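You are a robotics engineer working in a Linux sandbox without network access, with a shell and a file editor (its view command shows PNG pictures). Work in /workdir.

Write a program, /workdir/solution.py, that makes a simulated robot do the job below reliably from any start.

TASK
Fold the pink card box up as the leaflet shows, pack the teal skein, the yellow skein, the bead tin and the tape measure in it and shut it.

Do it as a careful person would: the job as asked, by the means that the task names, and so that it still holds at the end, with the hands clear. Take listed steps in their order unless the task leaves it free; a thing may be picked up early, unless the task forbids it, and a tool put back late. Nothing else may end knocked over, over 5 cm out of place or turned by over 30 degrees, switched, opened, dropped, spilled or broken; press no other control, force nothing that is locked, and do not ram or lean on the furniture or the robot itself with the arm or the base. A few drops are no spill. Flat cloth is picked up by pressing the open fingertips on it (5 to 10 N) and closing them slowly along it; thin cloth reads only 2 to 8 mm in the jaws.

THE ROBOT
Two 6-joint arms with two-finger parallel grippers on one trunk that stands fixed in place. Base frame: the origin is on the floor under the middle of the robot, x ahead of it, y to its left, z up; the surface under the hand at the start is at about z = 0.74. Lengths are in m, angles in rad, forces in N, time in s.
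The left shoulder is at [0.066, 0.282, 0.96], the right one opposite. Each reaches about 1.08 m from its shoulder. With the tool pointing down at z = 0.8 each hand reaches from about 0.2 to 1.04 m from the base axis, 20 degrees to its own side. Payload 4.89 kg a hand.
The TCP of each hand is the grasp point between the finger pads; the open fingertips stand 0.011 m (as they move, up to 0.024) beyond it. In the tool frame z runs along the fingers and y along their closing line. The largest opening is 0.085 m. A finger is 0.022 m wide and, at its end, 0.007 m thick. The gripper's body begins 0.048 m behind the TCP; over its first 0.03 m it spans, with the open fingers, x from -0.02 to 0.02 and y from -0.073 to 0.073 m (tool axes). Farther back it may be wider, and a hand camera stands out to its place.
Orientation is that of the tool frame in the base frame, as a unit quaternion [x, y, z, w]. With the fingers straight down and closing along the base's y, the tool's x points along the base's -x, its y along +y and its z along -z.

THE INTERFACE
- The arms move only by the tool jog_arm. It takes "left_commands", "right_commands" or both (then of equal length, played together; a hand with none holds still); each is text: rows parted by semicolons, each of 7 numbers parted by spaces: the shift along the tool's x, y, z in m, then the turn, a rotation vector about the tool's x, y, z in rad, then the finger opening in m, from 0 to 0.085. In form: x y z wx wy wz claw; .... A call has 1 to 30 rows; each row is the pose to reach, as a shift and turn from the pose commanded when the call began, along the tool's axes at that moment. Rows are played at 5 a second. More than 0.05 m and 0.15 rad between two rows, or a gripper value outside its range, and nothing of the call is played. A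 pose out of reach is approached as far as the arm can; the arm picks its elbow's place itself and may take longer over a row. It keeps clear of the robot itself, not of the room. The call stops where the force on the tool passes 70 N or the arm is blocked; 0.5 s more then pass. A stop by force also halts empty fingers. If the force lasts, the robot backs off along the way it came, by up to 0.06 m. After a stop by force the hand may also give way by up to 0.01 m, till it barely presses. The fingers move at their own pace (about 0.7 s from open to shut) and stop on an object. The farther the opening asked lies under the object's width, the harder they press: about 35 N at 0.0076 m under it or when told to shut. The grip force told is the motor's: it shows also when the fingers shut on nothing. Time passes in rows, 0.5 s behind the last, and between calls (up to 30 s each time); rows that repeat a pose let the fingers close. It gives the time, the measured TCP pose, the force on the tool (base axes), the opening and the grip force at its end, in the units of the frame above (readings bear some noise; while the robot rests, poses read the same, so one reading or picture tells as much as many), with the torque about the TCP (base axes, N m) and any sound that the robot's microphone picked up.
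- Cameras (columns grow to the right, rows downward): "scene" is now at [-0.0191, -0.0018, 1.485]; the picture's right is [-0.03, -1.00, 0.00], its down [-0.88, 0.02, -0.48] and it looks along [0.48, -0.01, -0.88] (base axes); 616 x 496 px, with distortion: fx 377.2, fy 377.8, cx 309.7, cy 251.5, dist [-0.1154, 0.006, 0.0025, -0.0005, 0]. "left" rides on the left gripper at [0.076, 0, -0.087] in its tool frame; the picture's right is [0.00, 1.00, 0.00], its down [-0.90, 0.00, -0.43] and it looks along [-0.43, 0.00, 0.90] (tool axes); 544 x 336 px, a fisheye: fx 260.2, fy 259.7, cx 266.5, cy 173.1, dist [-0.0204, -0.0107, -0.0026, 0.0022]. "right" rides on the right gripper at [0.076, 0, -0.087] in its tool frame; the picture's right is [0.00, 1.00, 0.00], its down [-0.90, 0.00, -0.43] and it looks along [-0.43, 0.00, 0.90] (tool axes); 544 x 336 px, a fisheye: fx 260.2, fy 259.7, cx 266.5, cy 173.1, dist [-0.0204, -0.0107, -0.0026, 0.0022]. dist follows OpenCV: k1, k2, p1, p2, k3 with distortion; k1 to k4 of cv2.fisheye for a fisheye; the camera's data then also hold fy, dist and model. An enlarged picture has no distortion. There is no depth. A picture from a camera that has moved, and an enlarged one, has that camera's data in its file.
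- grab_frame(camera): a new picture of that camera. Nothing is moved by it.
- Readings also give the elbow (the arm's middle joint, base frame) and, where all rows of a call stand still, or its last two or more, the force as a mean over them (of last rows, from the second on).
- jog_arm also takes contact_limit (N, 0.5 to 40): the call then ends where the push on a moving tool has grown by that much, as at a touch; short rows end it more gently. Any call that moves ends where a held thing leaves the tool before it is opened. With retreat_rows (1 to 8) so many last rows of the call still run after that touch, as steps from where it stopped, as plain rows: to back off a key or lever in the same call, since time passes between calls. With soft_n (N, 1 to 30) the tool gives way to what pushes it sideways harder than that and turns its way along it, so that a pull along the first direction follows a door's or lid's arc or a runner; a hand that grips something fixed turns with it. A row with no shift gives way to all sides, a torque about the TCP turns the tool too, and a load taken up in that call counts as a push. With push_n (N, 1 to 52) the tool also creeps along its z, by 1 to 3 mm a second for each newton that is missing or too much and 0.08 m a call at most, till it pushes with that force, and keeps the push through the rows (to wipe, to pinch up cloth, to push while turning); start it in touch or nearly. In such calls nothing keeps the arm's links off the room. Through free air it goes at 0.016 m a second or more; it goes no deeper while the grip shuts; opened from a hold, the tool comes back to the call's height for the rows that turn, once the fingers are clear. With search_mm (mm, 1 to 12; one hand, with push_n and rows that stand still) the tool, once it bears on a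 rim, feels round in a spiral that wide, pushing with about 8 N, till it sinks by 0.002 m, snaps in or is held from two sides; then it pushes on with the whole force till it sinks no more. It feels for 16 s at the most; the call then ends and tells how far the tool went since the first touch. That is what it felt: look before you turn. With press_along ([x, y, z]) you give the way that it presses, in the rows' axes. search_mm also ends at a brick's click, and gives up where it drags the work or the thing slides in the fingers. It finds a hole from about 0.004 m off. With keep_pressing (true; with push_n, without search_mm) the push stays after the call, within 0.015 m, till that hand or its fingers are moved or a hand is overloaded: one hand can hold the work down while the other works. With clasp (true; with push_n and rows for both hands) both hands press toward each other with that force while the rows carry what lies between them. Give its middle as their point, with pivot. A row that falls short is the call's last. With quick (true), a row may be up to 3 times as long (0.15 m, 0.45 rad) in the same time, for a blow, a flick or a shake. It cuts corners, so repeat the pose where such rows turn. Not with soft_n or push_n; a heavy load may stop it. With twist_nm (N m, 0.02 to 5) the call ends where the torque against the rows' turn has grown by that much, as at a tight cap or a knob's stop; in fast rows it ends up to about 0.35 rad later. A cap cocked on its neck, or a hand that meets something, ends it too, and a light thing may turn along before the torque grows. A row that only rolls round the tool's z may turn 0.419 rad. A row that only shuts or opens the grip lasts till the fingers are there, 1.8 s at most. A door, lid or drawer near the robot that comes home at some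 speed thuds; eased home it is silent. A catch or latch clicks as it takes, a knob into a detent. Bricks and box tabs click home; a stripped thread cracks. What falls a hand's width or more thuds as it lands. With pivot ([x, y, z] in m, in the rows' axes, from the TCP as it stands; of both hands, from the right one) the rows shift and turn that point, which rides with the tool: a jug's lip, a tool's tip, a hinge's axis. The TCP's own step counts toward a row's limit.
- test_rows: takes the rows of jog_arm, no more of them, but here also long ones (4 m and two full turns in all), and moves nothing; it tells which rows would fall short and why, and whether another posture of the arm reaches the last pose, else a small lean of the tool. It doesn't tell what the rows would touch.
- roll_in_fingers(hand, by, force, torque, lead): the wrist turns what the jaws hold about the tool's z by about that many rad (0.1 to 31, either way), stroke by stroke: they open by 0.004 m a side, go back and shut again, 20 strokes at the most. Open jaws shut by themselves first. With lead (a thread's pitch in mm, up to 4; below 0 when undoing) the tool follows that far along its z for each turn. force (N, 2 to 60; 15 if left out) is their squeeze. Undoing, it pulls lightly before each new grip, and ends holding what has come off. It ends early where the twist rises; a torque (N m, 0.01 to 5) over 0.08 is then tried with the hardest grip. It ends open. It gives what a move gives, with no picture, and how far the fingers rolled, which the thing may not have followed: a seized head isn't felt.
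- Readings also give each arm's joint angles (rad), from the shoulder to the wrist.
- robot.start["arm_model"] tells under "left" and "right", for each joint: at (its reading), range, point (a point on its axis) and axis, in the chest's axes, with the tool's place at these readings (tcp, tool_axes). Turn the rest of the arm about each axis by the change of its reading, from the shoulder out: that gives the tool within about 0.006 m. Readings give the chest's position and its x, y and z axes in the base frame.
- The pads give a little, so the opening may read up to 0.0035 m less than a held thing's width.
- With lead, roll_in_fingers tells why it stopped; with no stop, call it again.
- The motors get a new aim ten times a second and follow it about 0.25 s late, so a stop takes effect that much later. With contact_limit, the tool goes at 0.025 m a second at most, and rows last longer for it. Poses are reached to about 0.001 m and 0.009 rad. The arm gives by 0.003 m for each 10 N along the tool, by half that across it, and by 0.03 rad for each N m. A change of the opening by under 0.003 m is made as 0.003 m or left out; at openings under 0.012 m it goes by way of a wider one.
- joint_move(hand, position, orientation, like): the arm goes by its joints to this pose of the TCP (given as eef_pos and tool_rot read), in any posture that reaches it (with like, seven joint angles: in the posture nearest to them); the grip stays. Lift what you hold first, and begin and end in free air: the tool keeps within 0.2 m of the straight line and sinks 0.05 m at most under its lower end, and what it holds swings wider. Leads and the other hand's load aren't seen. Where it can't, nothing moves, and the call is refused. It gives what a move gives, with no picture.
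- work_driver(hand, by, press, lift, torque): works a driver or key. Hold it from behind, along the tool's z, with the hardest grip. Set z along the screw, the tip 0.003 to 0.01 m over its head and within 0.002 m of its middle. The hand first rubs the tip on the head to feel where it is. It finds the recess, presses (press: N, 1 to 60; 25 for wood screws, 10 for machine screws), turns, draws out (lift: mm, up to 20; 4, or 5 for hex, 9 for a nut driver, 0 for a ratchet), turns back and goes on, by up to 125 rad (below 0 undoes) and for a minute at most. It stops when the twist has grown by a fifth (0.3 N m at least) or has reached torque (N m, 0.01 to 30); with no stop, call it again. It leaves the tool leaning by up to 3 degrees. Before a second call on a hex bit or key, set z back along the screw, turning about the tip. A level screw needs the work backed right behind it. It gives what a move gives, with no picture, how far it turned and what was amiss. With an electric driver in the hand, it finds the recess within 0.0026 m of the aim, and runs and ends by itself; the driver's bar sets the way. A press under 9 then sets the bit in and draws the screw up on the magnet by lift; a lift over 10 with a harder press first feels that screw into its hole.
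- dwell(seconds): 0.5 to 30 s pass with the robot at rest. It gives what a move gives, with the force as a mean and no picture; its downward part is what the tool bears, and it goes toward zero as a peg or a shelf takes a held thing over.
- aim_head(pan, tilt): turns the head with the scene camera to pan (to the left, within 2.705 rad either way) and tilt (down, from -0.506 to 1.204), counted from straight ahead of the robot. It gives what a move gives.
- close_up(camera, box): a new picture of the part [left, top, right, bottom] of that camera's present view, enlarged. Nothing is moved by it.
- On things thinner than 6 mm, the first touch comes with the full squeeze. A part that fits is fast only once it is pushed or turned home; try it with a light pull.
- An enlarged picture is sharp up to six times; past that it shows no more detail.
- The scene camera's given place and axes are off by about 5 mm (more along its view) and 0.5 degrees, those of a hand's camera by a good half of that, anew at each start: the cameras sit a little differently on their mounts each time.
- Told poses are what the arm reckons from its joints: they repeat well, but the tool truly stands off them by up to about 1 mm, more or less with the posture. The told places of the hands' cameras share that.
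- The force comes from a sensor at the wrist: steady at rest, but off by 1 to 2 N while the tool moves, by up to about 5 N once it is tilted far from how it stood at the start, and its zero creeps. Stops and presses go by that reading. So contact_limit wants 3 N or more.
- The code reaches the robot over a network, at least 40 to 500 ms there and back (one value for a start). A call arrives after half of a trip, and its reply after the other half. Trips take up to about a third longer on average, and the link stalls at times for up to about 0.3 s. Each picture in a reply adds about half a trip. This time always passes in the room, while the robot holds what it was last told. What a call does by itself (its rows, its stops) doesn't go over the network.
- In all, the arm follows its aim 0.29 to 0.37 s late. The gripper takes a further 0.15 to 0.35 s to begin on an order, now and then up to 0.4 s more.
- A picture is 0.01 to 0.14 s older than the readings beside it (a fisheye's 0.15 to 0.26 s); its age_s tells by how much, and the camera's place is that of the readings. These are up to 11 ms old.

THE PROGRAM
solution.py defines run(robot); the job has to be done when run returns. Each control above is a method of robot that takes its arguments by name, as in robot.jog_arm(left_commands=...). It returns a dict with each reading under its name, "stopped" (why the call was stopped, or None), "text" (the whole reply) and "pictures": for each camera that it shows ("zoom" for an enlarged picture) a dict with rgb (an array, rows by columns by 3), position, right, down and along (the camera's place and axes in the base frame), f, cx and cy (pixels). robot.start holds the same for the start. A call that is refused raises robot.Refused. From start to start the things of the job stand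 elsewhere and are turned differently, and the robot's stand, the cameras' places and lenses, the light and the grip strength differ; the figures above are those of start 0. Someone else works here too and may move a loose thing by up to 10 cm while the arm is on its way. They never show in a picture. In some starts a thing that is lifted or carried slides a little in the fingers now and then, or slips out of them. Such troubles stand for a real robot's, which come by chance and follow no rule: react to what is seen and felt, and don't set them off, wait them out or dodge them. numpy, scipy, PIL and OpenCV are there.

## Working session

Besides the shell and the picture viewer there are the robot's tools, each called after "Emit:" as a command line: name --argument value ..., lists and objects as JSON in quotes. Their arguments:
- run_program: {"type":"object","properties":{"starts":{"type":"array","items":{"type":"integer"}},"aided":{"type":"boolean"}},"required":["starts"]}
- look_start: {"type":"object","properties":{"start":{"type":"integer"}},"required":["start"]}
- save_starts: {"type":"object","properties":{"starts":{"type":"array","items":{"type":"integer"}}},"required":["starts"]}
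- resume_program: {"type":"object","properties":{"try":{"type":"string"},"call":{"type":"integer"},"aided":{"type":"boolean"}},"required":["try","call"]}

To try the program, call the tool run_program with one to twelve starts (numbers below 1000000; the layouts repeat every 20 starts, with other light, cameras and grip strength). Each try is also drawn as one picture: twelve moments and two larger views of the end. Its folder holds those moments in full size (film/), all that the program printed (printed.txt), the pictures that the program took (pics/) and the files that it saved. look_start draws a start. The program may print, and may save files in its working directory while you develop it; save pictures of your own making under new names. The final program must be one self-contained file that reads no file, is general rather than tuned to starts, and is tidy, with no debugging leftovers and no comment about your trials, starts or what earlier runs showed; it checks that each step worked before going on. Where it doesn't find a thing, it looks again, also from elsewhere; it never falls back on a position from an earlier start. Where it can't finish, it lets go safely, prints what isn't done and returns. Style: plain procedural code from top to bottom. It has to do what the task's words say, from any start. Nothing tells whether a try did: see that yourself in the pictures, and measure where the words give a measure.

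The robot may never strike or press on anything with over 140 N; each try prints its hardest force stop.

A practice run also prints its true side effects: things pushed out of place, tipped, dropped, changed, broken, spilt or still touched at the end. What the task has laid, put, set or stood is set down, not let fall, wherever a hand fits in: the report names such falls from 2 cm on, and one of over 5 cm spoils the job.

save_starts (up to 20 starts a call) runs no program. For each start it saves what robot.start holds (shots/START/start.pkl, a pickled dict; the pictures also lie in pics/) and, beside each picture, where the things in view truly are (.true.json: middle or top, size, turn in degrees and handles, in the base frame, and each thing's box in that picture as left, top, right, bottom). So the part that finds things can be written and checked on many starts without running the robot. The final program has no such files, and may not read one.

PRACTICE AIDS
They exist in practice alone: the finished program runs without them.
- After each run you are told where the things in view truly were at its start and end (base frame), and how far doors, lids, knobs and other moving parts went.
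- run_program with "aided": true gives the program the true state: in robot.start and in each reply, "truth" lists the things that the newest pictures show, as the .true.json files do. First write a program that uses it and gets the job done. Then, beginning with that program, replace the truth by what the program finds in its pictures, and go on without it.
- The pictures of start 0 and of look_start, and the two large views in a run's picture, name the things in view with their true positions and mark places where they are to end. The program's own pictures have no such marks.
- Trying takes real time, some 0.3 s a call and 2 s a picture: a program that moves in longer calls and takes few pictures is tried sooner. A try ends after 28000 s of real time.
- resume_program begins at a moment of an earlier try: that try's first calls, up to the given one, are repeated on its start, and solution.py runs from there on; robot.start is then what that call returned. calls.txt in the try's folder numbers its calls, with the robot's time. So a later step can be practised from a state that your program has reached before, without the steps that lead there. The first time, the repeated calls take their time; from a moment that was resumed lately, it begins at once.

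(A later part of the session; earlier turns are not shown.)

```bash
cd /workdir; cat src/p2_motion.py; cat src/p3_vision.py
```

```text
# ---------------------------------------------------------------- moving the hands
# A pose is (TCP position, tool axes as columns, finger opening) in the robot's frame.

STIFFNESS = 2.6     # N per mm that a fingertip gives
WRIST_RANGE = 168   # how far the last joint may turn either way


def call(name, **arguments):
    reply = getattr(S["robot"], name)(**arguments)
    if "left_eef_pos" in reply:
        S["reading"] = reply
    S["clicks"] += sum(line.count("click") for line in reply["text"].splitlines() if "heard" in line)
    return reply


def measured(hand):
    reading = S["reading"]
    return (1000 * np.array(reading[hand + "_eef_pos"]),
            Rotation.from_quat(reading[hand + "_tool_rot"]).as_matrix(),
            float(np.clip(1000 * reading[hand + "_width"], 0, 85)))


def force(hand):
    """The force on the hand, in the box frame."""
    return box_frame()[1].T @ S["reading"][hand + "_ft_force"]


def tip_depth(opening):
    """How far the fingertips stand beyond the TCP."""
    return np.sqrt(57.5 ** 2 - (opening / 2 - 5.7) ** 2) - 33


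def tip_of(pose):
    return pose[0] + pose[1][:, 2] * tip_depth(pose[2])


def tool_axes(fingers, camera):
    z = unit(fingers)
    x = unit(camera - z * np.dot(camera, z))
    return np.column_stack([x, np.cross(z, x), z])


def leaning(angle, azimuth):
    """Where the fingers point when the hand leans from the vertical toward the azimuth."""
    return -heading(azimuth) * np.sin(np.radians(angle)) - UP * np.cos(np.radians(angle))


def world_pose(tip, fingers, camera, opening=0.0):
    """The pose with the fingertips' middle at tip and the camera on the given side."""
    axes = tool_axes(fingers, camera)
    return tip - axes[:, 2] * tip_depth(opening), axes, opening


def box_pose(tip, fingers, camera, opening=0.0):
    """The same, given in the box frame."""
    axes = box_frame()[1]
    return world_pose(in_world(tip), axes @ fingers, axes @ camera, opening)


def shifted(pose, offset):
    """The pose moved by an offset in the box frame."""
    return pose[0] + box_frame()[1] @ offset, pose[1], pose[2]


def opened(pose, opening):
    return pose[0], pose[1], opening


def raised(pose, height):
    """The pose with its fingertips at least so high over the table."""
    return shifted(pose, UP * max(0, FIT["z"] + height - tip_of(pose)[2]))


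def arm_foot(hand):
    return np.array([60.0, -420.0 * SIGN[hand]])


def wrist_middle(hand, position, fingers):
    """The tool's axes when the last joint is in the middle of its range."""
    x, y = (position - 242 * fingers)[:2] - arm_foot(hand)
    azimuth = np.degrees(np.arctan2(y, x) - SIGN[hand] * np.arcsin(min(1, 134 / np.hypot(x, y))))
    return tool_axes(fingers, np.cross(heading(azimuth + 90), fingers))


def wrist_angle(hand, pose):
    x = wrist_middle(hand, pose[0], pose[1][:, 2]).T @ pose[1][:, 0]
    return np.degrees(np.arctan2(x[1], x[0]))


def route(hand, goal):
    """Poses from the hand's aim to the goal that keep the last joint off its stops."""
    start, poses = S["aim"][hand], []
    first, last = wrist_angle(hand, start), wrist_angle(hand, goal)
    for share in np.linspace(0, 1, 7)[1:]:
        position = start[0] + share * (goal[0] - start[0])
        fingers = unit(start[1][:, 2] + share * (goal[1][:, 2] - start[1][:, 2]))
        axes = wrist_middle(hand, position, fingers) @ turned(UP, first + share * (last - first))
        poses.append((position, axes, start[2] + min(1, 2 * share) * (goal[2] - start[2])))
    return poses


def in_steps(paths, step, turn):
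    """Equally long lists of poses for the hands, no more than step and turn apart."""
    rows, last = {hand: [] for hand in paths}, {hand: S["aim"][hand] for hand in paths}
    for i in range(max(map(len, paths.values()))):
        goals = {hand: path[min(i, len(path) - 1)] for hand, path in paths.items()}
        turns = {hand: Rotation.from_matrix(last[hand][1].T @ goals[hand][1]).as_rotvec(degrees=True)
                 for hand in paths}
        count = max(max(np.linalg.norm(goals[hand][0] - last[hand][0]) / step,
                        np.linalg.norm(turns[hand]) / turn, 1) for hand in paths)
        for share in np.linspace(0, 1, int(np.ceil(count)) + 1)[1:]:
            for hand in paths:
                (position, axes, opening), goal = last[hand], goals[hand]
                rows[hand].append((position + share * (goal[0] - position), axes @ turned(turns[hand], share),
                                   opening + share * (goal[2] - opening)))
        last = goals
    return rows


def row_text(hand, poses):
    origin, axes, _ = S["aim"][hand]
    rows = [(*axes.T @ (position - origin) / 1000, *Rotation.from_matrix(axes.T @ turn).as_rotvec(),
             np.clip(opening, 0, 85) / 1000) for position, turn, opening in poses]
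    return "; ".join(" ".join(f"{value:.5f}" for value in row) for row in rows)


def take_stock(hands):
    """Count further moves from where these hands really are."""
    for hand in hands:
        S["aim"][hand] = opened(measured(hand), S["aim"][hand][2])


def move(paths, step=30, turn=7.5, carrying=False, **options):
    """Lead the hands together through their lists of poses; True if a touch ended it early."""
    while paths:
        rows, aims = in_steps(paths, step, turn), dict(S["aim"])
        stopped = call("jog_arm", **{hand + "_commands": row_text(hand, poses[:30]) for hand, poses in rows.items()},
                       **options)["stopped"]
        if not stopped:
            S["aim"].update({hand: poses[:30][-1] for hand, poses in rows.items()})
            paths = {hand: poses[30:] for hand, poses in rows.items() if poses[30:]}
            continue
        take_stock(HANDS)
        if "left the tool" not in stopped and "contact_limit" in options:
            return True
        if "left the tool" not in stopped or carrying:
            raise Failed(stopped)
        # The fingertips merely came off the card. Go on, and give the other hand its aim back.
        done = int(re.search(r"\d+", stopped).group())
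        paths = {hand: rows[hand][done:] or rows[hand][-1:] if hand in rows else [aims[hand]] for hand in HANDS}
        if max(map(len, paths.values())) == 1:
            options, carrying = dict(options), S.get("twice", False)
    return False


def travel(goals, height=80, carrying=False):
    """Take the hands up to the height, across and down to their goals."""
    lifts = {hand: [raised(S["aim"][hand], height)] for hand in goals}
    if any(lift[0][0][2] > S["aim"][hand][0][2] + 2 for hand, lift in lifts.items()):
        move(lifts, carrying=carrying)
    routes = {hand: route(hand, raised(goal, height)) + [goal] * 3 for hand, goal in goals.items()}
    if any(abs(wrist_angle(hand, goal) - wrist_angle(hand, S["aim"][hand])) > 140 for hand, goal in goals.items()):
        move({hand: poses[:3] for hand, poses in routes.items()}, step=40, carrying=carrying)
        routes = {hand: poses[3:] for hand, poses in routes.items()}
    move(routes, step=40, carrying=carrying)
    take_stock(goals)
    for hand, goal in goals.items():
        if np.linalg.norm(S["aim"][hand][0] - goal[0]) > 8:
            raise Failed(f"the {hand} hand did not reach its place")


def rest_pose(hand):
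    """High up at the hand's own side, out of the head camera's view of the work."""
    return world_pose(np.array([470, -290 * SIGN[hand], FIT["z"] + 320]), -UP, heading(180))


def begin(robot):
    S.update(robot=robot, reading=robot.start, clicks=0)
    S["aim"] = {hand: measured(hand) for hand in HANDS}
    FIT.update(dict.fromkeys(PANELS, 0.0), x=0.0, y=0.0, z=740.0, yaw=0.0)
    FIT.update({(camera, i): 0.0 for camera in ("scene", *HANDS) for i in range(6)})


# ---------------------------------------------------------------- seeing
# A view is an undistorted picture with its camera's data and its colours sorted out.

CELL = 5                                    # of the map of the table
MAP_X = np.arange(50, 1200, CELL)
MAP_Y = np.arange(-650, 651, CELL)
POSE = ["x", "y", "yaw"]


def colours(rgb):
    """Two hues that hardly change with the light: green to magenta, and blue to red."""
    red, green, blue = np.log(cv2.GaussianBlur(rgb.astype("f4"), (0, 0), 0.8) + 4).transpose(2, 0, 1)
    return (red + blue) / 2 - green, (red - blue) / 2


def disc(radius):
    return cv2.getStructuringElement(cv2.MORPH_ELLIPSE, (2 * int(round(radius)) + 1,) * 2)


def sort_colours(view, target):
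    """Mark card and table; whatever else is more than a thin line counts as unknown."""
    view["scale"] = view["f"] / np.linalg.norm(target - view["position"])
    magenta, warm = colours(view["rgb"])
    usual = (warm > -0.08) & (warm < 0.33)
    view["pink"] = (np.clip((magenta - 0.04) / 0.06, 0, 1) * usual).astype("f4")
    view["table"] = (magenta < -0.06) & (magenta > -0.25) & usual & (warm < 0.25)
    other = ((view["pink"] < 0.5) & ~view["table"]).astype("u1")
    other = cv2.morphologyEx(other, cv2.MORPH_OPEN, disc(max(2, 3 * view["scale"])))
    view["known"] = 1 - cv2.dilate(other, disc(3)).astype("f4")
    return view


def take_view(camera, box, target):
    picture = call("close_up", camera=camera, box=[int(edge) for edge in box])["pictures"]["zoom"]
    view = {"camera": camera, "rgb": picture["rgb"], "f": picture["f"], "centre": (picture["cx"], picture["cy"]),
            "position": 1000 * np.array(picture["position"]),
            "axes": np.column_stack([picture[axis] for axis in ("right", "down", "along")]),
            "mount": np.eye(3) if camera == "scene" else measured(camera)[1]}
    return sort_colours(view, target)


def scene_view(points=None):
    """The head camera's picture of these points, or all that it sees."""
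    picture = S["robot"].start["pictures"]["scene"]
    size = np.array(picture["rgb"].shape[1::-1])
    if points is None:
        return take_view("scene", [0, 0, *size], np.array([550, 0, FIT["z"]]))
    rays = (points / 1000 - picture["position"]) @ np.column_stack([picture[axis] for axis in ("right", "down", "along")])
    pixels = cv2.projectPoints(rays, np.zeros(3), np.zeros(3), np.array(
        [[picture["f"], 0, picture["cx"]], [0, picture["f"], picture["cy"]], [0, 0, 1]]), np.array(picture["dist"]))[0][:, 0]
    low, high = np.clip(pixels.min(0) - 12, 0, size - 40), np.clip(pixels.max(0) + 12, 40, size)
    return take_view("scene", [*low, *high], points.mean(0))


def hand_view(hand, target):
    height, width = S["robot"].start["pictures"][hand]["rgb"].shape[:2]
    return take_view(hand, [0.2 * width, 0, 0.8 * width, 0.85 * height], target)


def camera_place(view, fit):
    """The camera's position and axes, corrected by the errors of its mount."""
    error, mount = np.array([fit[view["camera"], i] for i in range(6)]), view["mount"]
    return view["position"] + mount @ error[:3], turned(mount @ error[3:], 1) @ view["axes"]


def project(view, points, fit=FIT):
    position, axes = camera_place(view, fit)
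    rays = (points - position) @ axes
    return view["f"] * rays[..., :2] / np.maximum(rays[..., 2:], 10) + view["centre"]


def from_above(view, image, xs, ys, height):
    """The image as it lies on a level plane: rows along the robot's x, columns along its y."""
    points = np.stack(np.broadcast_arrays(xs[:, None], ys[None], FIT["z"] + height), -1)
    return cv2.remap(image.astype("f4"), project(view, points).astype("f4"), None, cv2.INTER_LINEAR)


def drawn(view, fit):
    """How pink the view would be with the box as in fit."""
    position, axes = camera_place(view, fit)
    height, width = view["pink"].shape
    image = np.zeros((2 * height, 2 * width), "u1")
    for corners, normal, pink in sorted(box_faces(fit), key=lambda face: face[0][:, 2].mean()):
        if normal @ (position - corners[0]) > 0:
            rays = (corners - position) @ axes
            pixels = view["f"] * rays[:, :2] / np.maximum(rays[:, 2:], 10) + view["centre"]
            cv2.fillConvexPoly(image, np.round(32 * pixels + 8).astype("i4"), 255 * pink, cv2.LINE_8, 4)
    return cv2.resize(image, (width, height), interpolation=cv2.INTER_AREA).astype("f4") / 255


def refine(views, keys, blurs=(6, 3, 1.2), doubts=None):
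    """Adjust these entries of FIT till the drawn box matches the views, from coarse to fine.

    doubts says for some keys how far they can be off their present values.
    Returns how uncertain each entry is left.
    """
    prior = np.array([FIT[key] for key in keys])
    weight = np.array([(doubts or {}).get(key, 100.0) for key in keys]) ** -2
    for blur in blurs:
        def softened(view, image):
            size = max(1.0, blur * view["scale"])
            every = max(1, int(size))
            return cv2.GaussianBlur(image * view["known"], (0, 0), size)[::every, ::every].ravel() * every

        def slope(view, key):
            if isinstance(key, tuple) and key[0] != view["camera"]:
                return np.zeros_like(softened(view, view["pink"]))
            step = blur * (0.2 if key == "yaw" or isinstance(key, tuple) and key[1] > 2 else 0.5)
            step *= 0.3 if isinstance(key, tuple) and key[0] == "scene" and key[1] > 2 else 1
            before, after = (drawn(view, {**FIT, key: FIT[key] + way * step}) for way in (-1, 1))
            return softened(view, after - before) / (2 * step)

        slopes = [np.column_stack([slope(view, key) for key in keys]) for view in views]
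        for _ in range(4):
            normal, pull = np.diag(weight), weight * (prior - [FIT[key] for key in keys])
            for view, jacobian in zip(views, slopes):
                normal = normal + jacobian.T @ jacobian
                pull = pull + jacobian.T @ softened(view, view["pink"] - drawn(view, FIT))
            for key, change in zip(keys, np.linalg.solve(normal, pull)):
                FIT[key] += change
    return dict(zip(keys, np.sqrt(np.diag(np.linalg.inv(normal)))))


def search_box(view):
    """Find the box anywhere on the table, taking its folds as they are in FIT."""
    evidence = from_above(view, view["pink"] - view["table"], MAP_X, MAP_Y, 3)
    near, best = np.arange(-300, 301, CELL), (-np.inf,)
    for yaw in range(-180, 180, 4):
        shape = from_above(view, drawn(view, {**FIT, "yaw": yaw}), FIT["x"] + near, FIT["y"] + near, 3)
        shape = 1.5 * shape - 0.5 * cv2.dilate(shape, disc(4))
        scores = cv2.filter2D(evidence, -1, shape, borderType=cv2.BORDER_CONSTANT)
        row, column = np.unravel_index(scores.argmax(), scores.shape)
        best = max(best, (scores.max(), float(MAP_X[row]), float(MAP_Y[column]), float(yaw)))
    FIT.update(zip(POSE, best[1:]))
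    refine([view], POSE, (12, 6))


def box_corners():
    return np.vstack([corners for corners, _, _ in box_faces(FIT)])
```

```bash
cd /workdir; cat dev/lib0.py; cat dev/lib1.py
```

```text
import numpy as np, time
from PIL import Image
from scipy.spatial.transform import Rotation as Rot
HANDS=('left','right')
S={'cmd':{},'n':0}
def unit(v):
    v=np.array(v,float); return v/np.linalg.norm(v)
def tip_len(w):
    return 0.011+np.sqrt(0.0575**2-(w/2-0.0057)**2)-0.044
def meas(h):
    r=S['r']; return np.array(r[h+'_eef_pos']),Rot.from_quat(r[h+'_tool_rot']).as_matrix()
def sync(h):
    p,R=meas(h); S['cmd'][h]=(p,R,S['cmd'][h][2] if h in S['cmd'] else min(0.085,max(0,S['r'][h+'_width'])))
def init(robot):
    S['robot']=robot; S['r']=robot.start; S['T']={}
    for h in HANDS: sync(h)
    note(robot.start)
def note(r):
    for t in r.get('truth') or []:
        S['T'][t['name'].replace('pink card box ','')]=t
def boxframe():
    b=S['T']['pink card box']; a=np.radians(b['yaw'])
    S['B']=(np.array([b['centre'][0],b['centre'][1],0.74]),Rot.from_euler('z',a).as_matrix())
def frame(z,x):
    z=unit(z); x=np.array(x,float); x=unit(x-z*(x@z)); return np.array([x,np.cross(z,x),z]).T
def wp(tip,z,x,w=0.0):
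    "tip in mm, box frame"
    o,B=S['B']; R=B@frame(z,x)
    return (o+B@np.array(tip)/1000-R[:,2]*tip_len(w),R,w)
def tipnow(h):
    p,R=meas(h); o,B=S['B']; return B.T@(p+R[:,2]*tip_len(max(0,S['r'][h+'_width']))-o)*1000
def force(h):
    return S['B'][1].T@np.array(S['r'][h+'_ft_force'])
def f1(v): return '('+' '.join(f'{x:.1f}' for x in v)+')'
def rep(tag='',hs=HANDS):
    extra=[l for l in S['r']['text'].split('\n') if any(k in l.lower() for k in('sound','heard','click'))]
    print(f"{S['n']} {tag}", ' | '.join(f"{h[0]}{f1(tipnow(h))} F{f1(force(h))} w{S['r'][h+'_width']*1000:.0f}" for h in hs), (S['r']['stopped'] or '')[:70])
def call(name,**kw):
    r=getattr(S['robot'],name)(**kw); S['n']+=1
    if 'left_eef_pos' in r: S['r']=r
    note(r)
    snd=[l for l in r.get('text','').split('\n') if any(k in l.lower() for k in('sound','heard','click','thud'))]
    if snd: print('   SOUND',S['n'],snd)
    return r
def move(left=None,right=None,step=0.04,turn=0.13,tag='',**kw):
    paths={h:(p if isinstance(p,list) else [p]) for h,p in (('left',left),('right',right)) if p is not None}
    n=max(len(p) for p in paths.values())
    rows={h:[] for h in paths}; cur={h:S['cmd'][h] for h in paths}
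    for i in range(n):
        tg={h:p[min(i,len(p)-1)] for h,p in paths.items()}
        rv={h:Rot.from_matrix(cur[h][1].T@tg[h][1]).as_rotvec() for h in paths}
        k=int(np.ceil(max(1e-6,max(max(np.linalg.norm(tg[h][0]-cur[h][0])/step,np.linalg.norm(rv[h])/turn) for h in paths))))
        for h in paths:
            for j in range(1,k+1):
                f=j/k; rows[h].append((cur[h][0]*(1-f)+tg[h][0]*f,cur[h][1]@Rot.from_rotvec(rv[h]*f).as_matrix(),cur[h][2]*(1-f)+tg[h][2]*f))
        cur=tg
    N=len(next(iter(rows.values())))
    for a in range(0,N,30):
        args={}
        for h in paths:
            p0,R0,_=S['cmd'][h]
            args[h+'_commands']='; '.join(' '.join(f'{v:.5f}' for v in (*(R0.T@(p-p0)),*Rot.from_matrix(R0.T@R).as_rotvec(),min(0.085,max(0,w)))) for p,R,w in rows[h][a:a+30])
        r=call('jog_arm',**args,**kw)
        for h in paths: S['cmd'][h]=rows[h][a:a+30][-1]
        if r['stopped'] or 'push_n' in kw:
            for h in paths: sync(h)
            if r['stopped']: break
    if tag or (r['stopped'] and 'contact_limit' not in kw): rep(tag,list(paths))
    return r
def shift(h,d,w=None):
    p,R,w0=S['cmd'][h]; return (p+S['B'][1]@np.array(d)/1000,R,w0 if w is None else w)
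def project(pic,P):
    import cv2
    d=np.atleast_2d(P)-pic['position']; c=np.c_[d@pic['right'],d@pic['down'],d@pic['along']]
    x,y=c[:,0]/c[:,2],c[:,1]/c[:,2]; k=pic.get('dist'); 
    if k is not None and pic.get('model')=='fisheye':
        r=np.hypot(c[:,0],c[:,1])+1e-12; t=np.arctan2(r,c[:,2]); td=t*(1+k[0]*t**2+k[1]*t**4+k[2]*t**6+k[3]*t**8); x,y=c[:,0]/r*td,c[:,1]/r*td
    elif k is not None:
        r2=x*x+y*y; g=1+k[0]*r2+k[1]*r2**2+k[4]*r2**3; x,y=x*g+2*k[2]*x*y+k[3]*(r2+2*x*x),y*g+k[2]*(r2+2*y*y)+2*k[3]*x*y
    return np.c_[x*pic['f']+pic['cx'],y*pic.get('fy',pic['f'])+pic['cy']]
def angles():
    return ' '.join(f"{k}={t['now']}" for k,t in sorted(S['T'].items()) if 'now' in t and abs(t['now'])>0.5)
def snap(name,at=(0,0,20),half=70):
    if 'scene' not in S:
        S['scene']=S['robot'].start['pictures'].get('scene') or call('grab_frame',camera='scene')['pictures']['scene']
    o,B=S['B']; u,v=project(S['scene'],o+B@np.array(at)/1000)[0]
    r=call('close_up',camera='scene',box=[int(u-half),int(v-half*0.8),int(u+half),int(v+half*0.8)])
    Image.fromarray(r['pictures']['zoom']['rgb']).save(f"s{S['n']:03d}_{name}.png")
    b=S['T']['pink card box']; print('   snap',name,b['centre'],b['yaw'],b['tilt'],angles())
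def grab(cam,name):
    r=call('grab_frame',camera=cam); Image.fromarray(r['pictures'][cam]['rgb']).save(f"s{S['n']:03d}_{name}.png"); return r['pictures'][cam]
def lean(deg,az):
    "finger direction for a hand that leans deg from the vertical toward azimuth az (box frame)"
    t,a=np.radians(deg),np.radians(az); return np.array([-np.sin(t)*np.cos(a),-np.sin(t)*np.sin(a),-np.cos(t)])
def resume(robot):
    "start from a resumed moment: readings from start, truth from a fresh picture"
    init(robot); S['scene']=call('grab_frame',camera='scene')['pictures']['scene']; boxframe()
def az(a): return np.array([np.cos(np.radians(a)),np.sin(np.radians(a)),0.0])
UP=np.array([0,0,1.0])
def hand_on(s):
    "hand on the box's side s"
    return 'left' if (S['B'][1][1,0]*s)>0 else 'right'
def wrap(a): return (a+np.pi)%(2*np.pi)-np.pi
def wrist_zero(h,p,z):
    sg=1 if h=='left' else -1; wr=p-0.242*z-np.array([0.06,0.42*sg,0])
    a=np.arctan2(wr[1],wr[0])+sg*np.arcsin(0.134/np.hypot(wr[0],wr[1]))
    return frame(z,np.cross([-np.sin(a),np.cos(a),0],z))
def split(h,p,R):
    x=wrist_zero(h,p,R[:,2]).T@R[:,0]; return R[:,2],np.arctan2(x[1],x[0])
def route(h,goal,n=6):
    a=S['cmd'][h]; l0,y0=split(h,a[0],a[1]); l1,y1=split(h,goal[0],goal[1]); out=[]
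    if abs(y1)>2.92: print('!! J6',h,np.degrees(y1))
    for f in np.linspace(0,1,n+1)[1:]:
        p=a[0]+(goal[0]-a[0])*f; z=unit(l0+(l1-l0)*f)
        out.append((p,wrist_zero(h,p,z)@Rot.from_euler('z',y0+(y1-y0)*f).as_matrix(),a[2]+(goal[2]-a[2])*min(1,2*f)))
    return out
def raised(p,z):
    tip=p[0][2]+p[1][2,2]*tip_len(p[2]); return (p[0]+UP*max(0,0.74+z/1000-tip),p[1],p[2])
def go(z=80,**goals):
    "up, over and down"
    up={h:raised(S['cmd'][h],z) for h in goals}
    if any(up[h][0][2]-S['cmd'][h][0][2]>0.002 for h in goals): move(**up,step=0.03)
    rt={h:route(h,raised(g,z)) for h,g in goals.items()}
    if max(abs(split(h,*S['cmd'][h][:2])[1]-split(h,*g[:2])[1]) for h,g in goals.items())>2.6:
        move(**{h:r[:3] for h,r in rt.items()}); rt={h:r[3:] for h,r in rt.items()}
    r=move(**{h:rt[h]+[goals[h]] for h in goals},step=0.03)
    for h in goals:
        e=np.linalg.norm(meas(h)[0]-goals[h][0])
        if e>0.004 or r['stopped']: print('!! go',h,e,r['stopped'])
        sync(h)
def safe(**kw):
    r=move(**kw)
    if r['stopped'] and 'left the tool' in r['stopped']:
        rep('   after stop')
        kw={k:(v[-1] if k in HANDS and isinstance(v,list) else v) for k,v in kw.items()}; r=move(**kw)
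    return r
def hold_pose(at,a,ln=22,w=0.05,z=12,cam=1):
    return wp((at[0],at[1],z),lean(ln,a),cam*az(a),w)
def press(h,F,ln=22):
    z=3+11*np.sin(np.radians(ln))
    d=tipnow(h)[2]-z
    move(**{h:[shift(h,(0,0,-d+1)),shift(h,(0,0,-d-F/2.6))]},step=0.004)
    f=force(h); move(**{h:shift(h,(f[0]/2.6,f[1]/2.6,(f[2]-F)/2.6))},tag='held')
def edge_pose(h0,a,r,z,ln,w,cam=1):
    "front edge of the finger ends r outside hinge point h0, z above the table"
    n=az(a); t=np.radians(ln); back=n*np.cos(t)-UP*np.sin(t)
    return wp(np.array([h0[0],h0[1],0])+n*r+UP*z+11*back,lean(ln,a),cam*n,w)
def lift_edge(h,h0,a,L,w,top=45,cam=1,F=17):
    ln=5
    move(**{h:[edge_pose(h0,a,L+6,4.5,ln,w,cam),edge_pose(h0,a,L+6,0,ln,w,cam)]},step=0.004,tag='seat')
    z0=np.clip((force(h)[2]-3.5)/2.6,-3,3)
    move(**{h:[edge_pose(h0,a,L+6,z0,ln,w,cam),edge_pose(h0,a,L-F/2.4-0.5,z0,ln,w,cam)]},step=0.003,tag='in')
    f=force(h)@az(a); d=F/2.4+0.5+np.clip((F-f)/2.4,-4,4)
    P=[edge_pose(h0,a,L-d,z0,ln,w,cam)]
    for t in np.radians(np.arange(3,top+1,3)):
        P.append(edge_pose(h0,a,L*np.cos(t)-d*np.cos(t*0.6),z0+1.3+L*np.sin(t)-d*np.sin(t*0.6),ln,w,cam))
    safe(**{h:P},step=0.004,tag='lifted')
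    safe(**{h:edge_pose(h0,a,L+5,z0+L*np.sin(t),ln,w,cam)},step=0.008)
def push_pose(h0,a,L,th,w,cam=1,ln=10,k=13):
    t=np.radians(th); l=np.radians(ln); zmin=22*np.sin(l)+0.7
    if th<90-ln:
        r=L*np.cos(t)+1.5*np.sin(t); z=1.5+L*np.sin(t)-1.5*np.cos(t)
        kk=min(k,(z-zmin)/np.cos(l)); r-=kk*np.sin(l); z-=kk*np.cos(l)
    else:
        r=(L-k)*np.cos(t)+1.5*np.sin(t); z=1.5+(L-k)*np.sin(t)-1.5*np.cos(t)
    return edge_pose(h0,a,r,z,ln,w,cam)
def push_over(h,h0,a,L,w,lo,hi,cam=1,hold=4,**kw):
    first=push_pose(h0,a,L,lo,w,cam,**kw)
    P=[(first[0]+S['B'][1]@az(a)*0.007,first[1],w)]+[push_pose(h0,a,L,t,w,cam,**kw) for t in np.linspace(lo,hi,int((hi-lo)/7)+2)]
    safe(**{h:P},step=0.012,tag=f'over {hi}')
    if hold: call('dwell',seconds=hold)
    if S.get('peek'): snap('max',(h0[0],h0[1],20),55)
    end=max(0.6*hi-5,30)
    P=[push_pose(h0,a,L,t,w,cam,**kw) for t in np.linspace(hi,end,7)[1:]]
    safe(**{h:P+[(P[-1][0]+S['B'][1]@az(a)*0.022,P[-1][1],w)]},step=0.012)
def ear_pose(sx,sy,al,r=38,z=14,out=0,tilt=8):
    t=np.radians(al); Q=Rot.from_euler('y',sx*tilt,degrees=True).as_matrix()
    d=Q@np.array([-sx*np.sin(t),sy*np.cos(t),0]); n=Q@np.array([sx*np.cos(t),sy*np.sin(t),0])
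    R=frame(lean(12,90*sy)+np.array([-sx*0.14,0,0]),(sx,0,0))
    pts=np.array([[x,y,-b] for xs,ys,b in((11,4,0),(11,6,4),(7.5,11,6.5)) for x in(-xs,xs) for y in(-ys,ys)])@R.T
    return wp(np.array([sx*81.5,sy*58,1.5])+Q@UP*z+d*r+n*(1.5+out+(-(pts@n)).max()),R[:,2],R[:,0],0.0)
def fold_ear(h,sx,sy,hi,hold=4):
    safe(**{h:[ear_pose(sx,sy,t) for t in np.linspace(0,hi,16)]},step=0.012,tag=f'ear {hi}')
    call('dwell',seconds=hold)
    if S.get('peek'): snap('max',(sx*60,sy*50,20),55)
    safe(**{h:[ear_pose(sx,sy,t) for t in np.linspace(hi,40,8)[1:]]+[ear_pose(sx,sy,0,out=25)]},step=0.02)
def jaws(o,i,X=0,cam=1):
    "outer and inner pad tips in the box's (Y,z) plane"
    o,i=np.array(o,float),np.array(i,float); d=i-o; w=np.linalg.norm(d); d/=w; m=(o+i)/2
    return wp((X,m[0],m[1]),(0,d[1],-d[0]),(cam,0,0),w/1000)
def look(h,name):
    grab(h,name); b=S['T']['pink card box']; print('   look',name,b['centre'],b['yaw'],b['tilt'],angles())
def short():
    T=S['T']; g=lambda k:T[k]['now'] if k in T else None
    return f"front {g('front wall')} top {g('wall top')} inner {g('inner wall')} sides {g('left side')} {g('right side')} fears {g('left front ear')} {g('right front ear')} bears {g('left back ear')} {g('right back ear')} back {g('back wall')} lid {g('lid')} flap {g('lid flap')} wings {g('left lid wing')} {g('right lid wing')}"
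def angles(): return short().replace("None","?")[S.get("from",0):S.get("cut",200)]
def rx(d): return Rot.from_euler('x',d,degrees=True).as_matrix()
def tip_on(P,n,z,x):
    "closed fingertip resting on a face at P whose outward normal is n"
    R=frame(z,x); n=unit(n)
    pts=np.array([[a,b,-c] for xs,ys,c in((11,3.5,0),(11,6,3),(7.5,10,6.5)) for a in(-xs,xs) for b in(-ys,ys)])@R.T
    s=-(pts@n); k=np.exp((s-s.max())/2.0); q=k@pts/k.sum(); q-=n*(q@n)
    return wp(np.array(P,float)-q+n*s.max(),z,x,0.0)
def pinch_front(h,X,ln=15,w=0.04,z=22):
    s=np.sign(X); return wp((X,-57.9,z),lean(ln,90-90*s),(s,0,0),w)
def wing_pose(s,th,w):
    Q=rx(th); return wp(np.array([77*s,61.5,1.5])+Q@np.array([0,120,19]),Q@lean(25,90),Q@np.array([0,-1,0]),w)
def chain(Th,thf):
    be=min(Th,90); u=lambda d:np.array([0,np.cos(np.radians(d)),np.sin(np.radians(d))])
    H=np.array([0,61.5,1.5])+47.8*u(be); return H,u(Th),u(Th-90),H+113.1*u(Th),u(Th+thf),u(Th+thf-90)
def edge_at(P,a,ln,w=0.0,cam=1): return edge_pose(P[:2],a,0,P[2],ln,w,cam)
def lid_pose(Th,X=8,out=0,r=78):
    H,d,n,*_=chain(Th,0); ln=float(np.clip(180-Th-14,-6,20))
    if Th<70:
        return edge_at(H+113.1*d+1.5*n+lean(ln,90)*16+[X,out,0],90,ln)
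    return edge_at(H+d*np.interp(Th,[70,100],[97,r])+n*(1.5+out)+[X,0,0],90,ln)
def flap_pose(Th,thf,X=-12,out=0,r=25):
    H,d,n,F,fd,fn=chain(Th,thf)
    return edge_at(F+fd*r+fn*(1.5+out)+[X,0,0],270,float(np.interp(Th+thf,[195,260],[14,25])))
def carry(h,t,ang,w,to,wopen):
    c=np.array(t['centre']); a=np.radians(ang); V=(0,0,-1)
    cands=[frame(V,(sg*np.cos(a),sg*np.sin(a),0)) for sg in(1,-1)]
    R=min(cands,key=lambda R:abs(split(h,c,R)[1]))
    p=np.array([c[0],c[1],0.746+0.005+tip_len(w)])
    go(z=90,**{h:(p,R,w+0.02)})
    safe(**{h:[(p,R,w-0.006)]*5})
    g=wp((to[0],to[1],3+5+2),V,(0,-1,0),w); g=(g[0],g[1],w-0.006)
    go(z=100,**{h:g}); rep('down',[h])
    safe(**{h:[(g[0],g[1],wopen)]*5}); safe(**{h:shift(h,(0,0,100))})
    go(z=120,**{h:wp((200*(1 if h=='right' else -1),0,120),V,(0,-1,0),0.05)})
```

```bash
cd /workdir; for n in e10 e11 e12 e13 e14 e19 e21 e24 t1 t2 v1; do echo "#### $n"; cat dev/$n.py; done; ls runs shots | head -80
```

```text
#### e10
def run(robot):
    init(robot); boxframe(); S['peek']=1
    for s in (1,-1):
        W,H=hand_on(s),hand_on(-s); a=90-90*s; h0=(81.5*s,0)
        go(**{H:hold_pose((-30*s,0),a+180,w=0.03),W:edge_pose(h0,a,58,10,5,0.04)})
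        press(H,32)
        lift_edge(W,h0,a,48.5,0.04)
        push_over(W,h0,a,48.5,0.04,16,140)
        snap('side',(60*s,0,20),70); boxframe()
        for sy in(-1,1):
            safe(**{W:ear_pose(s,sy,0,out=25)})
            fold_ear(W,s,sy,140)
            snap('ear',(60*s,0,20),70); boxframe()
        safe(**{H:shift(H,(0,0,20))})
    go(**{h:wp((200*s,0,150),lean(0,0),(s,0,0)) for s,h in((1,hand_on(1)),(-1,hand_on(-1)))})
    snap('end',(0,0,20),60)
#### e11
def run(robot):
    resume(robot); S['peek']=1
    W,H=hand_on(1),hand_on(-1)
    h0=(0,-113)
    go(z=90,**{H:hold_pose((-10,15),150,w=0.03),W:edge_pose(h0,270,60,10,5,0.036)})
    press(H,32)
    lift_edge(W,h0,270,49.5,0.036)
    snap('lift',(0,-110,20),70)
    push_over(W,h0,270,49.5,0.036,16,150)
    snap('inner',(0,-110,20),70); boxframe()
#### e12
def run(robot):
    resume(robot)
    W,H=hand_on(1),hand_on(-1)
    h0=(0,-61.5)
    safe(**{H:shift(H,(0,0,20))})
    go(z=80,**{H:hold_pose((0,33),90,ln=28,w=0.0,z=14)}); press(H,36,28)
    safe(**{W:[shift(W,(0,-10,0)),edge_pose(h0,270,75,6,5,0.036)]},step=0.02)
    lift_edge(W,h0,270,56.7,0.036)
    look(H,'lift')
    L=50;w=0.036
    safe(**{W:[edge_pose(h0,270,62,4.5,10,w)]+[push_pose(h0,270,L,t,w) for t in np.linspace(16,65,8)]},step=0.012)
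    for t in (72,80,88,96):
        safe(**{W:push_pose(h0,270,L,t,w)},step=0.004); rep(str(t)); look(H,f'p{t}')
    call('dwell',seconds=3)
    safe(**{W:[push_pose(h0,270,L,t,w) for t in np.linspace(90,40,6)]+[edge_pose(h0,270,70,20,10,w)]},step=0.012)
    look(H,'rest')
#### e13
def run(robot):
    resume(robot)
    W,H=hand_on(1),hand_on(-1)
    def wall(phi,r=36): t=np.radians(phi); return np.array([-61.5-r*np.cos(t)-1.5*np.sin(t),1.5+r*np.sin(t)-1.5*np.cos(t)])
    d=85*np.array([np.cos(0.78),np.sin(0.78)])
    o=wall(45)+[-25,0]
    safe(**{W:shift(W,(0,-30,0))})
    go(z=30,**{W:jaws(o,o+d)})
    safe(**{W:[jaws(wall(p),wall(p)+d) for p in (45,55,65,75,85,91)]},step=0.01,tag='up'); snap('up',(0,-55,40),50); look(H,'x')
    for o,i in (((-63,38),(-26,70)),((-63,38),(-24,56.5)),((-63,32),(-26,44)),((-63,26),(-33,30)),((-63,19),(-44,20)),((-63,16),(-52,16)),((-59,16),(-57,16))):
        g=jaws(o,i)
        safe(**{W:g},step=0.004,turn=0.04); safe(**{W:[g,g]},tag=str(i)); print(S['r'][W+'_grasp_force']); snap('r',(0,-55,40),50)
#### e14
def run(robot):
    resume(robot); S["cut"]=48
    W,H=hand_on(1),hand_on(-1)
    def st(t): rep(t); print('   grip',S['r'][W+'_grasp_force']); snap('r',(0,-55,40),50)
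    S['cmd'][H]=wp((-58,-57,46),lean(35,180),(-1,0,0))
    call('dwell',seconds=2)
    safe(**{H:wp((-58,-57,60),lean(35,180),(-1,0,0))},step=0.004); st('eased')
    for w in (13,9):
        g=jaws((-63,14),(-63+w,14)); safe(**{W:[g]*6},step=0.004); st(f'w {w}')
    for z in (54,50,46,42,39,36):
        safe(**{H:wp((-58,-56,z),lean(35,180),(-1,0,0))},step=0.002); st(f'top {z}')
    safe(**{W:[shift(W,(0,0,0),0.03)]*4}); st('open')
    safe(**{H:shift(H,(0,0,40))}); st('off')
#### e19
def crease(W,h0,a,L,w,lo,hi,cam=1,hold=4,key=''):
    first=push_pose(h0,a,L,lo,w,cam)
    P=[(first[0]+S['B'][1]@az(a)*0.007,first[1],w)]+[push_pose(h0,a,L,t,w,cam) for t in np.linspace(lo,hi,int((hi-lo)/7)+2)]
    safe(**{W:P},step=0.012); call('dwell',seconds=hold); rep('over',[W])
    def ang():
        o,B=S['B']; u,v=project(S['scene'],o+B@np.array([h0[0],h0[1],10])/1000)[0]
        r=call('close_up',camera='scene',box=[int(u-30),int(v-25),int(u+30),int(v+25)]); return S['T'][key]['now']
    m=ang()
    P=[push_pose(h0,a,L,t,w,cam) for t in np.linspace(hi,70,8)[1:]]
    safe(**{W:P+[(P[-1][0]+S['B'][1]@az(a)*0.015,P[-1][1],w)]},step=0.012)
    print('   CREASE',key,'cmd',hi,'hold',hold,'max',m,'rest',ang())
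def run(robot):
    resume(robot); S['peek']=0
    S['B']=(S['B'][0],Rot.from_euler('z',-96.5,degrees=True).as_matrix())
    for s,seq in ((1,((150,4),(160,4))),(-1,((160,4),(160,12)))):
        W,H=hand_on(s),hand_on(-s); a=90-90*s; h0=(77*s,180)
        go(z=90,**{H:hold_pose((-22*s,175),a+180,ln=22,w=0.0),W:edge_pose(h0,a,50,10,5,0.018)})
        press(H,32)
        lift_edge(W,h0,a,40.3,0.018); lo=16
        for hi,hold in seq:
            crease(W,h0,a,40.3,0.018,lo,hi,hold=hold,key=('right' if s>0 else 'left')+' lid wing'); lo=70
        safe(**{H:shift(H,(0,0,20))})
    W,H=hand_on(1),hand_on(-1); h0=(0,222.4)
    go(z=90,**{H:hold_pose((-25,132),215,ln=26,w=0.0),W:edge_pose(h0,90,50,10,5,0.036,cam=-1)})
    press(H,32,26)
    lift_edge(W,h0,90,40.1,0.036,cam=-1); lo=16
    for hi,hold in((160,4),(170,4),(178,4),(178,10)):
        crease(W,h0,90,40.1,0.036,lo,hi,cam=-1,hold=hold,key='lid flap'); lo=70
    snap('flap',(0,180,20),70)
#### e21
def run(robot):
    resume(robot); S['peek']=0
    W,H=hand_on(1),hand_on(-1); h0=(0,222.4)
    go(z=90,**{H:hold_pose((-25,140),210,ln=22,w=0.0),W:edge_pose(h0,90,50,10,5,0.036,cam=-1)})
    press(H,32)
    lift_edge(W,h0,90,40.1,0.036,cam=-1)
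    push_over(W,h0,90,40.1,0.036,16,105,cam=-1)
    safe(**{H:shift(H,(0,0,20))})
    go(z=90,**{H:pinch_front(H,-45),W:wing_pose(1,0,0.035)})
    safe(**{H:[pinch_front(H,-45,w=0)]*6,W:[wing_pose(1,0,0)]*6},tag='pinched')
    safe(**{W:[wing_pose(1,t,0) for t in np.linspace(0,86,16)]},step=0.012,turn=0.08)
    call('dwell',seconds=3)
    safe(**{W:[wing_pose(1,t,0) for t in np.linspace(86,54,6)]},step=0.012,turn=0.08)
    safe(**{W:[wing_pose(1,54,0.035)]*4,H:[pinch_front(H,-45)]*4})
    p,R,w=S['cmd'][W]; safe(**{W:(p-R[:,2]*0.05,R,w)})
    go(z=160,**{h:wp((200*s,-50,160),lean(0,0),(0,-1,0),0.05) for s,h in((1,W),(-1,H))})
    snap('lid',(0,80,60),80); boxframe()
    r=call('close_up',camera='scene',box=[0,100,250,300]); sk=[t for t in r['truth'] if t['name']=='skein']
    r=call('close_up',camera='scene',box=[380,100,615,300])
    t=S['T']['tape measure']; carry('right',t,t['yaw'],0.047,(0,-16),0.055)
    t=S['T']['bead tin']; carry('right',t,0,0.042,(0,33),0.05)
    for t,X in zip(sk,(49,-49)): carry('left',t,t['yaw'],0.030,(X,6),0.034)
    snap('packed',(0,30,30),70); boxframe()
    A,B=W,H
    def st(t): rep(t); snap(t,(0,10,60),80)
    top=lambda z:tip_on((-35,-58,z),(0,0,1),lean(45,250),az(250))
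    go(z=170,**{B:top(62),A:lid_pose(42,out=25)})
    safe(**{B:top(47)},step=0.004)
    safe(**{A:[lid_pose(t) for t in np.linspace(42,130,20)]},step=0.012)
    safe(**{A:[lid_pose(t) for t in np.linspace(130,140,4)]},step=0.012); st('140')
#### e24
def run(robot):
    resume(robot); S['cut']=300; S['from']=72
    A,B=hand_on(1),hand_on(-1)
    def st(t): rep(t); snap(t,(0,10,60),70)
    S['cmd'][A]=lid_pose(140)
    f0=flap_pose(140,56,out=18)
    up=shift(B,(0,-45,12)); 
    safe(**{B:[shift(B,(0,-4,6)),up,raised(up,140),f0]},step=0.02); sync(B)
    safe(**{B:[flap_pose(140,56),flap_pose(142,62)]},step=0.006)
    def pin(Th,d):
        p,R,w=lid_pose(Th,r=18); return (p-UP*d/1000,R,w)
    safe(**{A:[lid_pose(140,out=12),pin(141,-12)]},step=0.02)
    safe(**{A:pin(141,3)},step=0.004); st('pin')
    d=3+(7-force(A)[2])/2.6
    path=((143,72),(145,84),(148,96),(152,104))
    safe(**{B:[flap_pose(t,p) for t,p in path],A:[pin(t,d) for t,p in path]},step=0.006); st('152')
    safe(**{B:[flap_pose(t,105) for t in (155,159,163)],A:[pin(t,d) for t in (155,159,163)]},step=0.006); st('163')
    safe(**{B:[shift(B,(0,-20,4)),shift(B,(-80,-80,40))]},step=0.02); st('away')
    safe(**{A:[pin(t,d+2) for t in np.linspace(163,181,6)]},step=0.003); st('shut')
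    call('dwell',seconds=4)
    safe(**{A:pin(181,-12)},step=0.003); st('off')
    safe(**{A:pin(181,-90)},step=0.02)
    call('dwell',seconds=20); st('later')
#### t1
import pickle
def run(robot):
    begin(robot)
    b=[t for t in robot.start['truth'] if t['name']=='pink card box'][0]
    FIT.update(x=b['centre'][0]*1000,y=b['centre'][1]*1000,yaw=b['yaw']); out=[]
    def pic(cam,box):
        r=call('close_up',camera=cam,box=box); p=r['pictures']['zoom']
        out.append(dict(cam=cam,pic=p,tool=measured(cam) if cam!='scene' else None,truth=r['truth']))
        print(cam,box,p['rgb'].shape,p['f'],p['cx'],p['cy'],p.get('dist'))
    travel({h:rest_pose(h) for h in HANDS},height=200)
    pic('scene',[0,0,616,496])
    c=in_world(np.array([0,48,0.])); sc=robot.start['pictures']['scene']; d=c/1000-sc['position']
    u,v=sc['cx']+sc['f']*(d@sc['right'])/(d@sc['along']),sc['cy']+sc['f']*(d@sc['down'])/(d@sc['along']); k=sc['f']*0.25/(d@sc['along'])
    pic('scene',[int(u-k*1.1),int(v-k*.9),int(u+k*1.1),int(v+k*.9)])
    for h in HANDS:
        for a,z in ((90,200),(180,120),(270,170)):
            p=c+[0,-40*SIGN[h],z]; p[0]=min(p[0],680)
            travel({h:world_pose(p,-UP,heading(a),85)},height=120); pic(h,[66,0,466,336])
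        travel({h:rest_pose(h)},height=150)
    pickle.dump(out,open('data.pkl','wb'))
#### t2
def edge(P,a,ln,w=0,cam=1):
    n=heading(a); t=np.radians(ln); return box_pose(np.array(P,float)+11*(n*np.cos(t)-UP*np.sin(t)),leaning(ln,a),cam*n,w)
def hold(P,a,ln): return box_pose(np.array(P,float),leaning(ln,a),heading(a))
_run=run
def run(robot):
    _run(robot)
    L,R=HANDS
    def test(name,h,g):
        t=call('test_rows',**{h+'_commands':row_text(h,route(h,raised(g,80))+[g])})['text']
        ok='short' not in t or 'no row' in t.lower() or 'all ' in t.lower()[:40]
        if S.get('shown',0)<1 : print('   TEXT',t[:200]); S['shown']=1
        return name+f'[{wrist_angle(h,g):.0f}]'+('' if t.startswith(S.setdefault('oktext',t[:25])) and 'fall' not in t[25:] else ' !!'+t[:150])
    for x,y in ((390,60),(390,-60),(720,60),(720,-60)):
        FIT.update(x=x,y=y,yaw=-90)
        print('P1',x,y,*[test(*a) for a in (('side',R,edge((140,0,0),0,5)),('earb',R,box_pose(np.array([90,100,15.]),leaning(12,90),heading(0))),
         ('in',R,edge((0,-172,0),270,10)),('hb',L,hold((0,33,0),110,28)),('roll',R,box_pose(np.array([0,-85,55.]),leaning(45,270),heading(0),85)),('clk',L,hold((-58,-57,46),180,35)))])
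    for x,y in ((300,60),(300,-60),(540,60),(540,-60)):
        FIT.update(x=x,y=y,yaw=-90)
        print('P2',x,y,*[test(*a) for a in (('flap',R,edge((0,285,0),90,10,cam=-1)),('w0',R,box_pose(np.array([77,181,20.]),leaning(25,90),heading(270))),('w86',R,box_pose(np.array([77,50,122.]),leaning(61,270),-UP)),
          ('top',L,hold((-35,-50,58),250,45)),('corner',L,hold((-80,-58,58),200,40)),('B',L,edge((-12,-50,57),270,25)))])
    for x,y in ((590,60),(590,-60)):
        FIT.update(x=x,y=y,yaw=-90); print('P3',x,y,test('A',R,edge((8,205,90),90,20)))
#### v1
import sys,pickle,time; sys.path.insert(0,'.')
exec(''.join(open(f).read() for f in ('src/p1_model.py','src/p2_motion.py','src/p3_vision.py')))
from PIL import Image
def mkview(d,target):
    p=d['pic']
    return sort_colours(dict(camera=d['cam'],rgb=p['rgb'],f=p['f'],centre=(p['cx'],p['cy']),position=1000*np.array(p['position']),axes=np.column_stack([p[a] for a in('right','down','along')]),mount=np.eye(3) if d['cam']=='scene' else d['tool'][1]),target)
def overlay(v):
    e=drawn(v,FIT); d=(v['pink']-e)*v['known']; im=v['rgb'].astype('f4')*(0.5+0.5*v['known'][...,None])
    im=im*(1-abs(d)[...,None])+np.maximum(d,0)[...,None]*[255,255,0]+np.maximum(-d,0)[...,None]*[0,255,255]
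    return im.astype('u1')
def sheet(ims,c=3,w=520,f='dev/m0.png'):
    h=max(int(i.shape[0]*w/i.shape[1]) for i in ims); out=np.zeros((h*((len(ims)+c-1)//c),w*c,3),'u1')
    for k,i in enumerate(ims):
        i=cv2.resize(i,(w,int(i.shape[0]*w/i.shape[1])),interpolation=cv2.INTER_AREA); out[k//c*h:k//c*h+i.shape[0],k%c*w:k%c*w+w]=i
    Image.fromarray(out).save(f)
def reset():
    FIT.update(dict.fromkeys(PANELS,0.0),x=550.,y=0.,z=740.,yaw=0.); FIT.update({(c,i):0.0 for c in('scene',*HANDS) for i in range(6)})
if __name__=='__main__':
    D=pickle.load(open(sys.argv[1]+'/data.pkl','rb')); reset()
    t=time.time(); full=mkview(D[0],np.array([550,0,740.])); search_box(full); print([FIT[k] for k in POSE],time.time()-t)
    V=[mkview(d,in_world(np.array([0,48,0.]))) for d in D[1:]]
    refine(V[:1],POSE); print([FIT[k] for k in POSE],time.time()-t)
    db={(c,i):([5,0.5] if c=='scene' else [3,0.3])[i>2] for c in('scene',*HANDS) for i in range(6)}
    u=refine(V,POSE+list(db),(10,5,2.5,1.2),db); print([FIT[k] for k in POSE],time.time()-t)
    for c in('scene',*HANDS): print(c,np.round([FIT[c,i] for i in range(6)],2),np.round([u[c,i] for i in range(6)],2))
    keep=dict(FIT)
    for v in V:
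        refine([v],POSE,(2,1.2)); print(v['camera'],np.round([FIT[k]-keep[k] for k in POSE],2)); FIT.update(keep)
    sheet([overlay(v) for v in V[:4]],2,750)
runs:
002_start0
003_start6
004_start6
005_start6
006_start6
007_start6
008_start6
009_start6
010_start6
011_start6
012_start6
013_start6
014_start6
015_start6
016_start6
017_start6
018_start6
019_start6
020_start6
021_start6
022_start6
023_start6
024_start6
025_start6
026_start6
027_start6
028_start6
029_start6
030_start6
031_start6
032_start6
033_start6
034_start6
035_start6
036_start15
036_start5
037_start15

shots:
0
1
10
11
12
13
14
15
16
17
18
19
2
3
4
5
6
7
8
9
```

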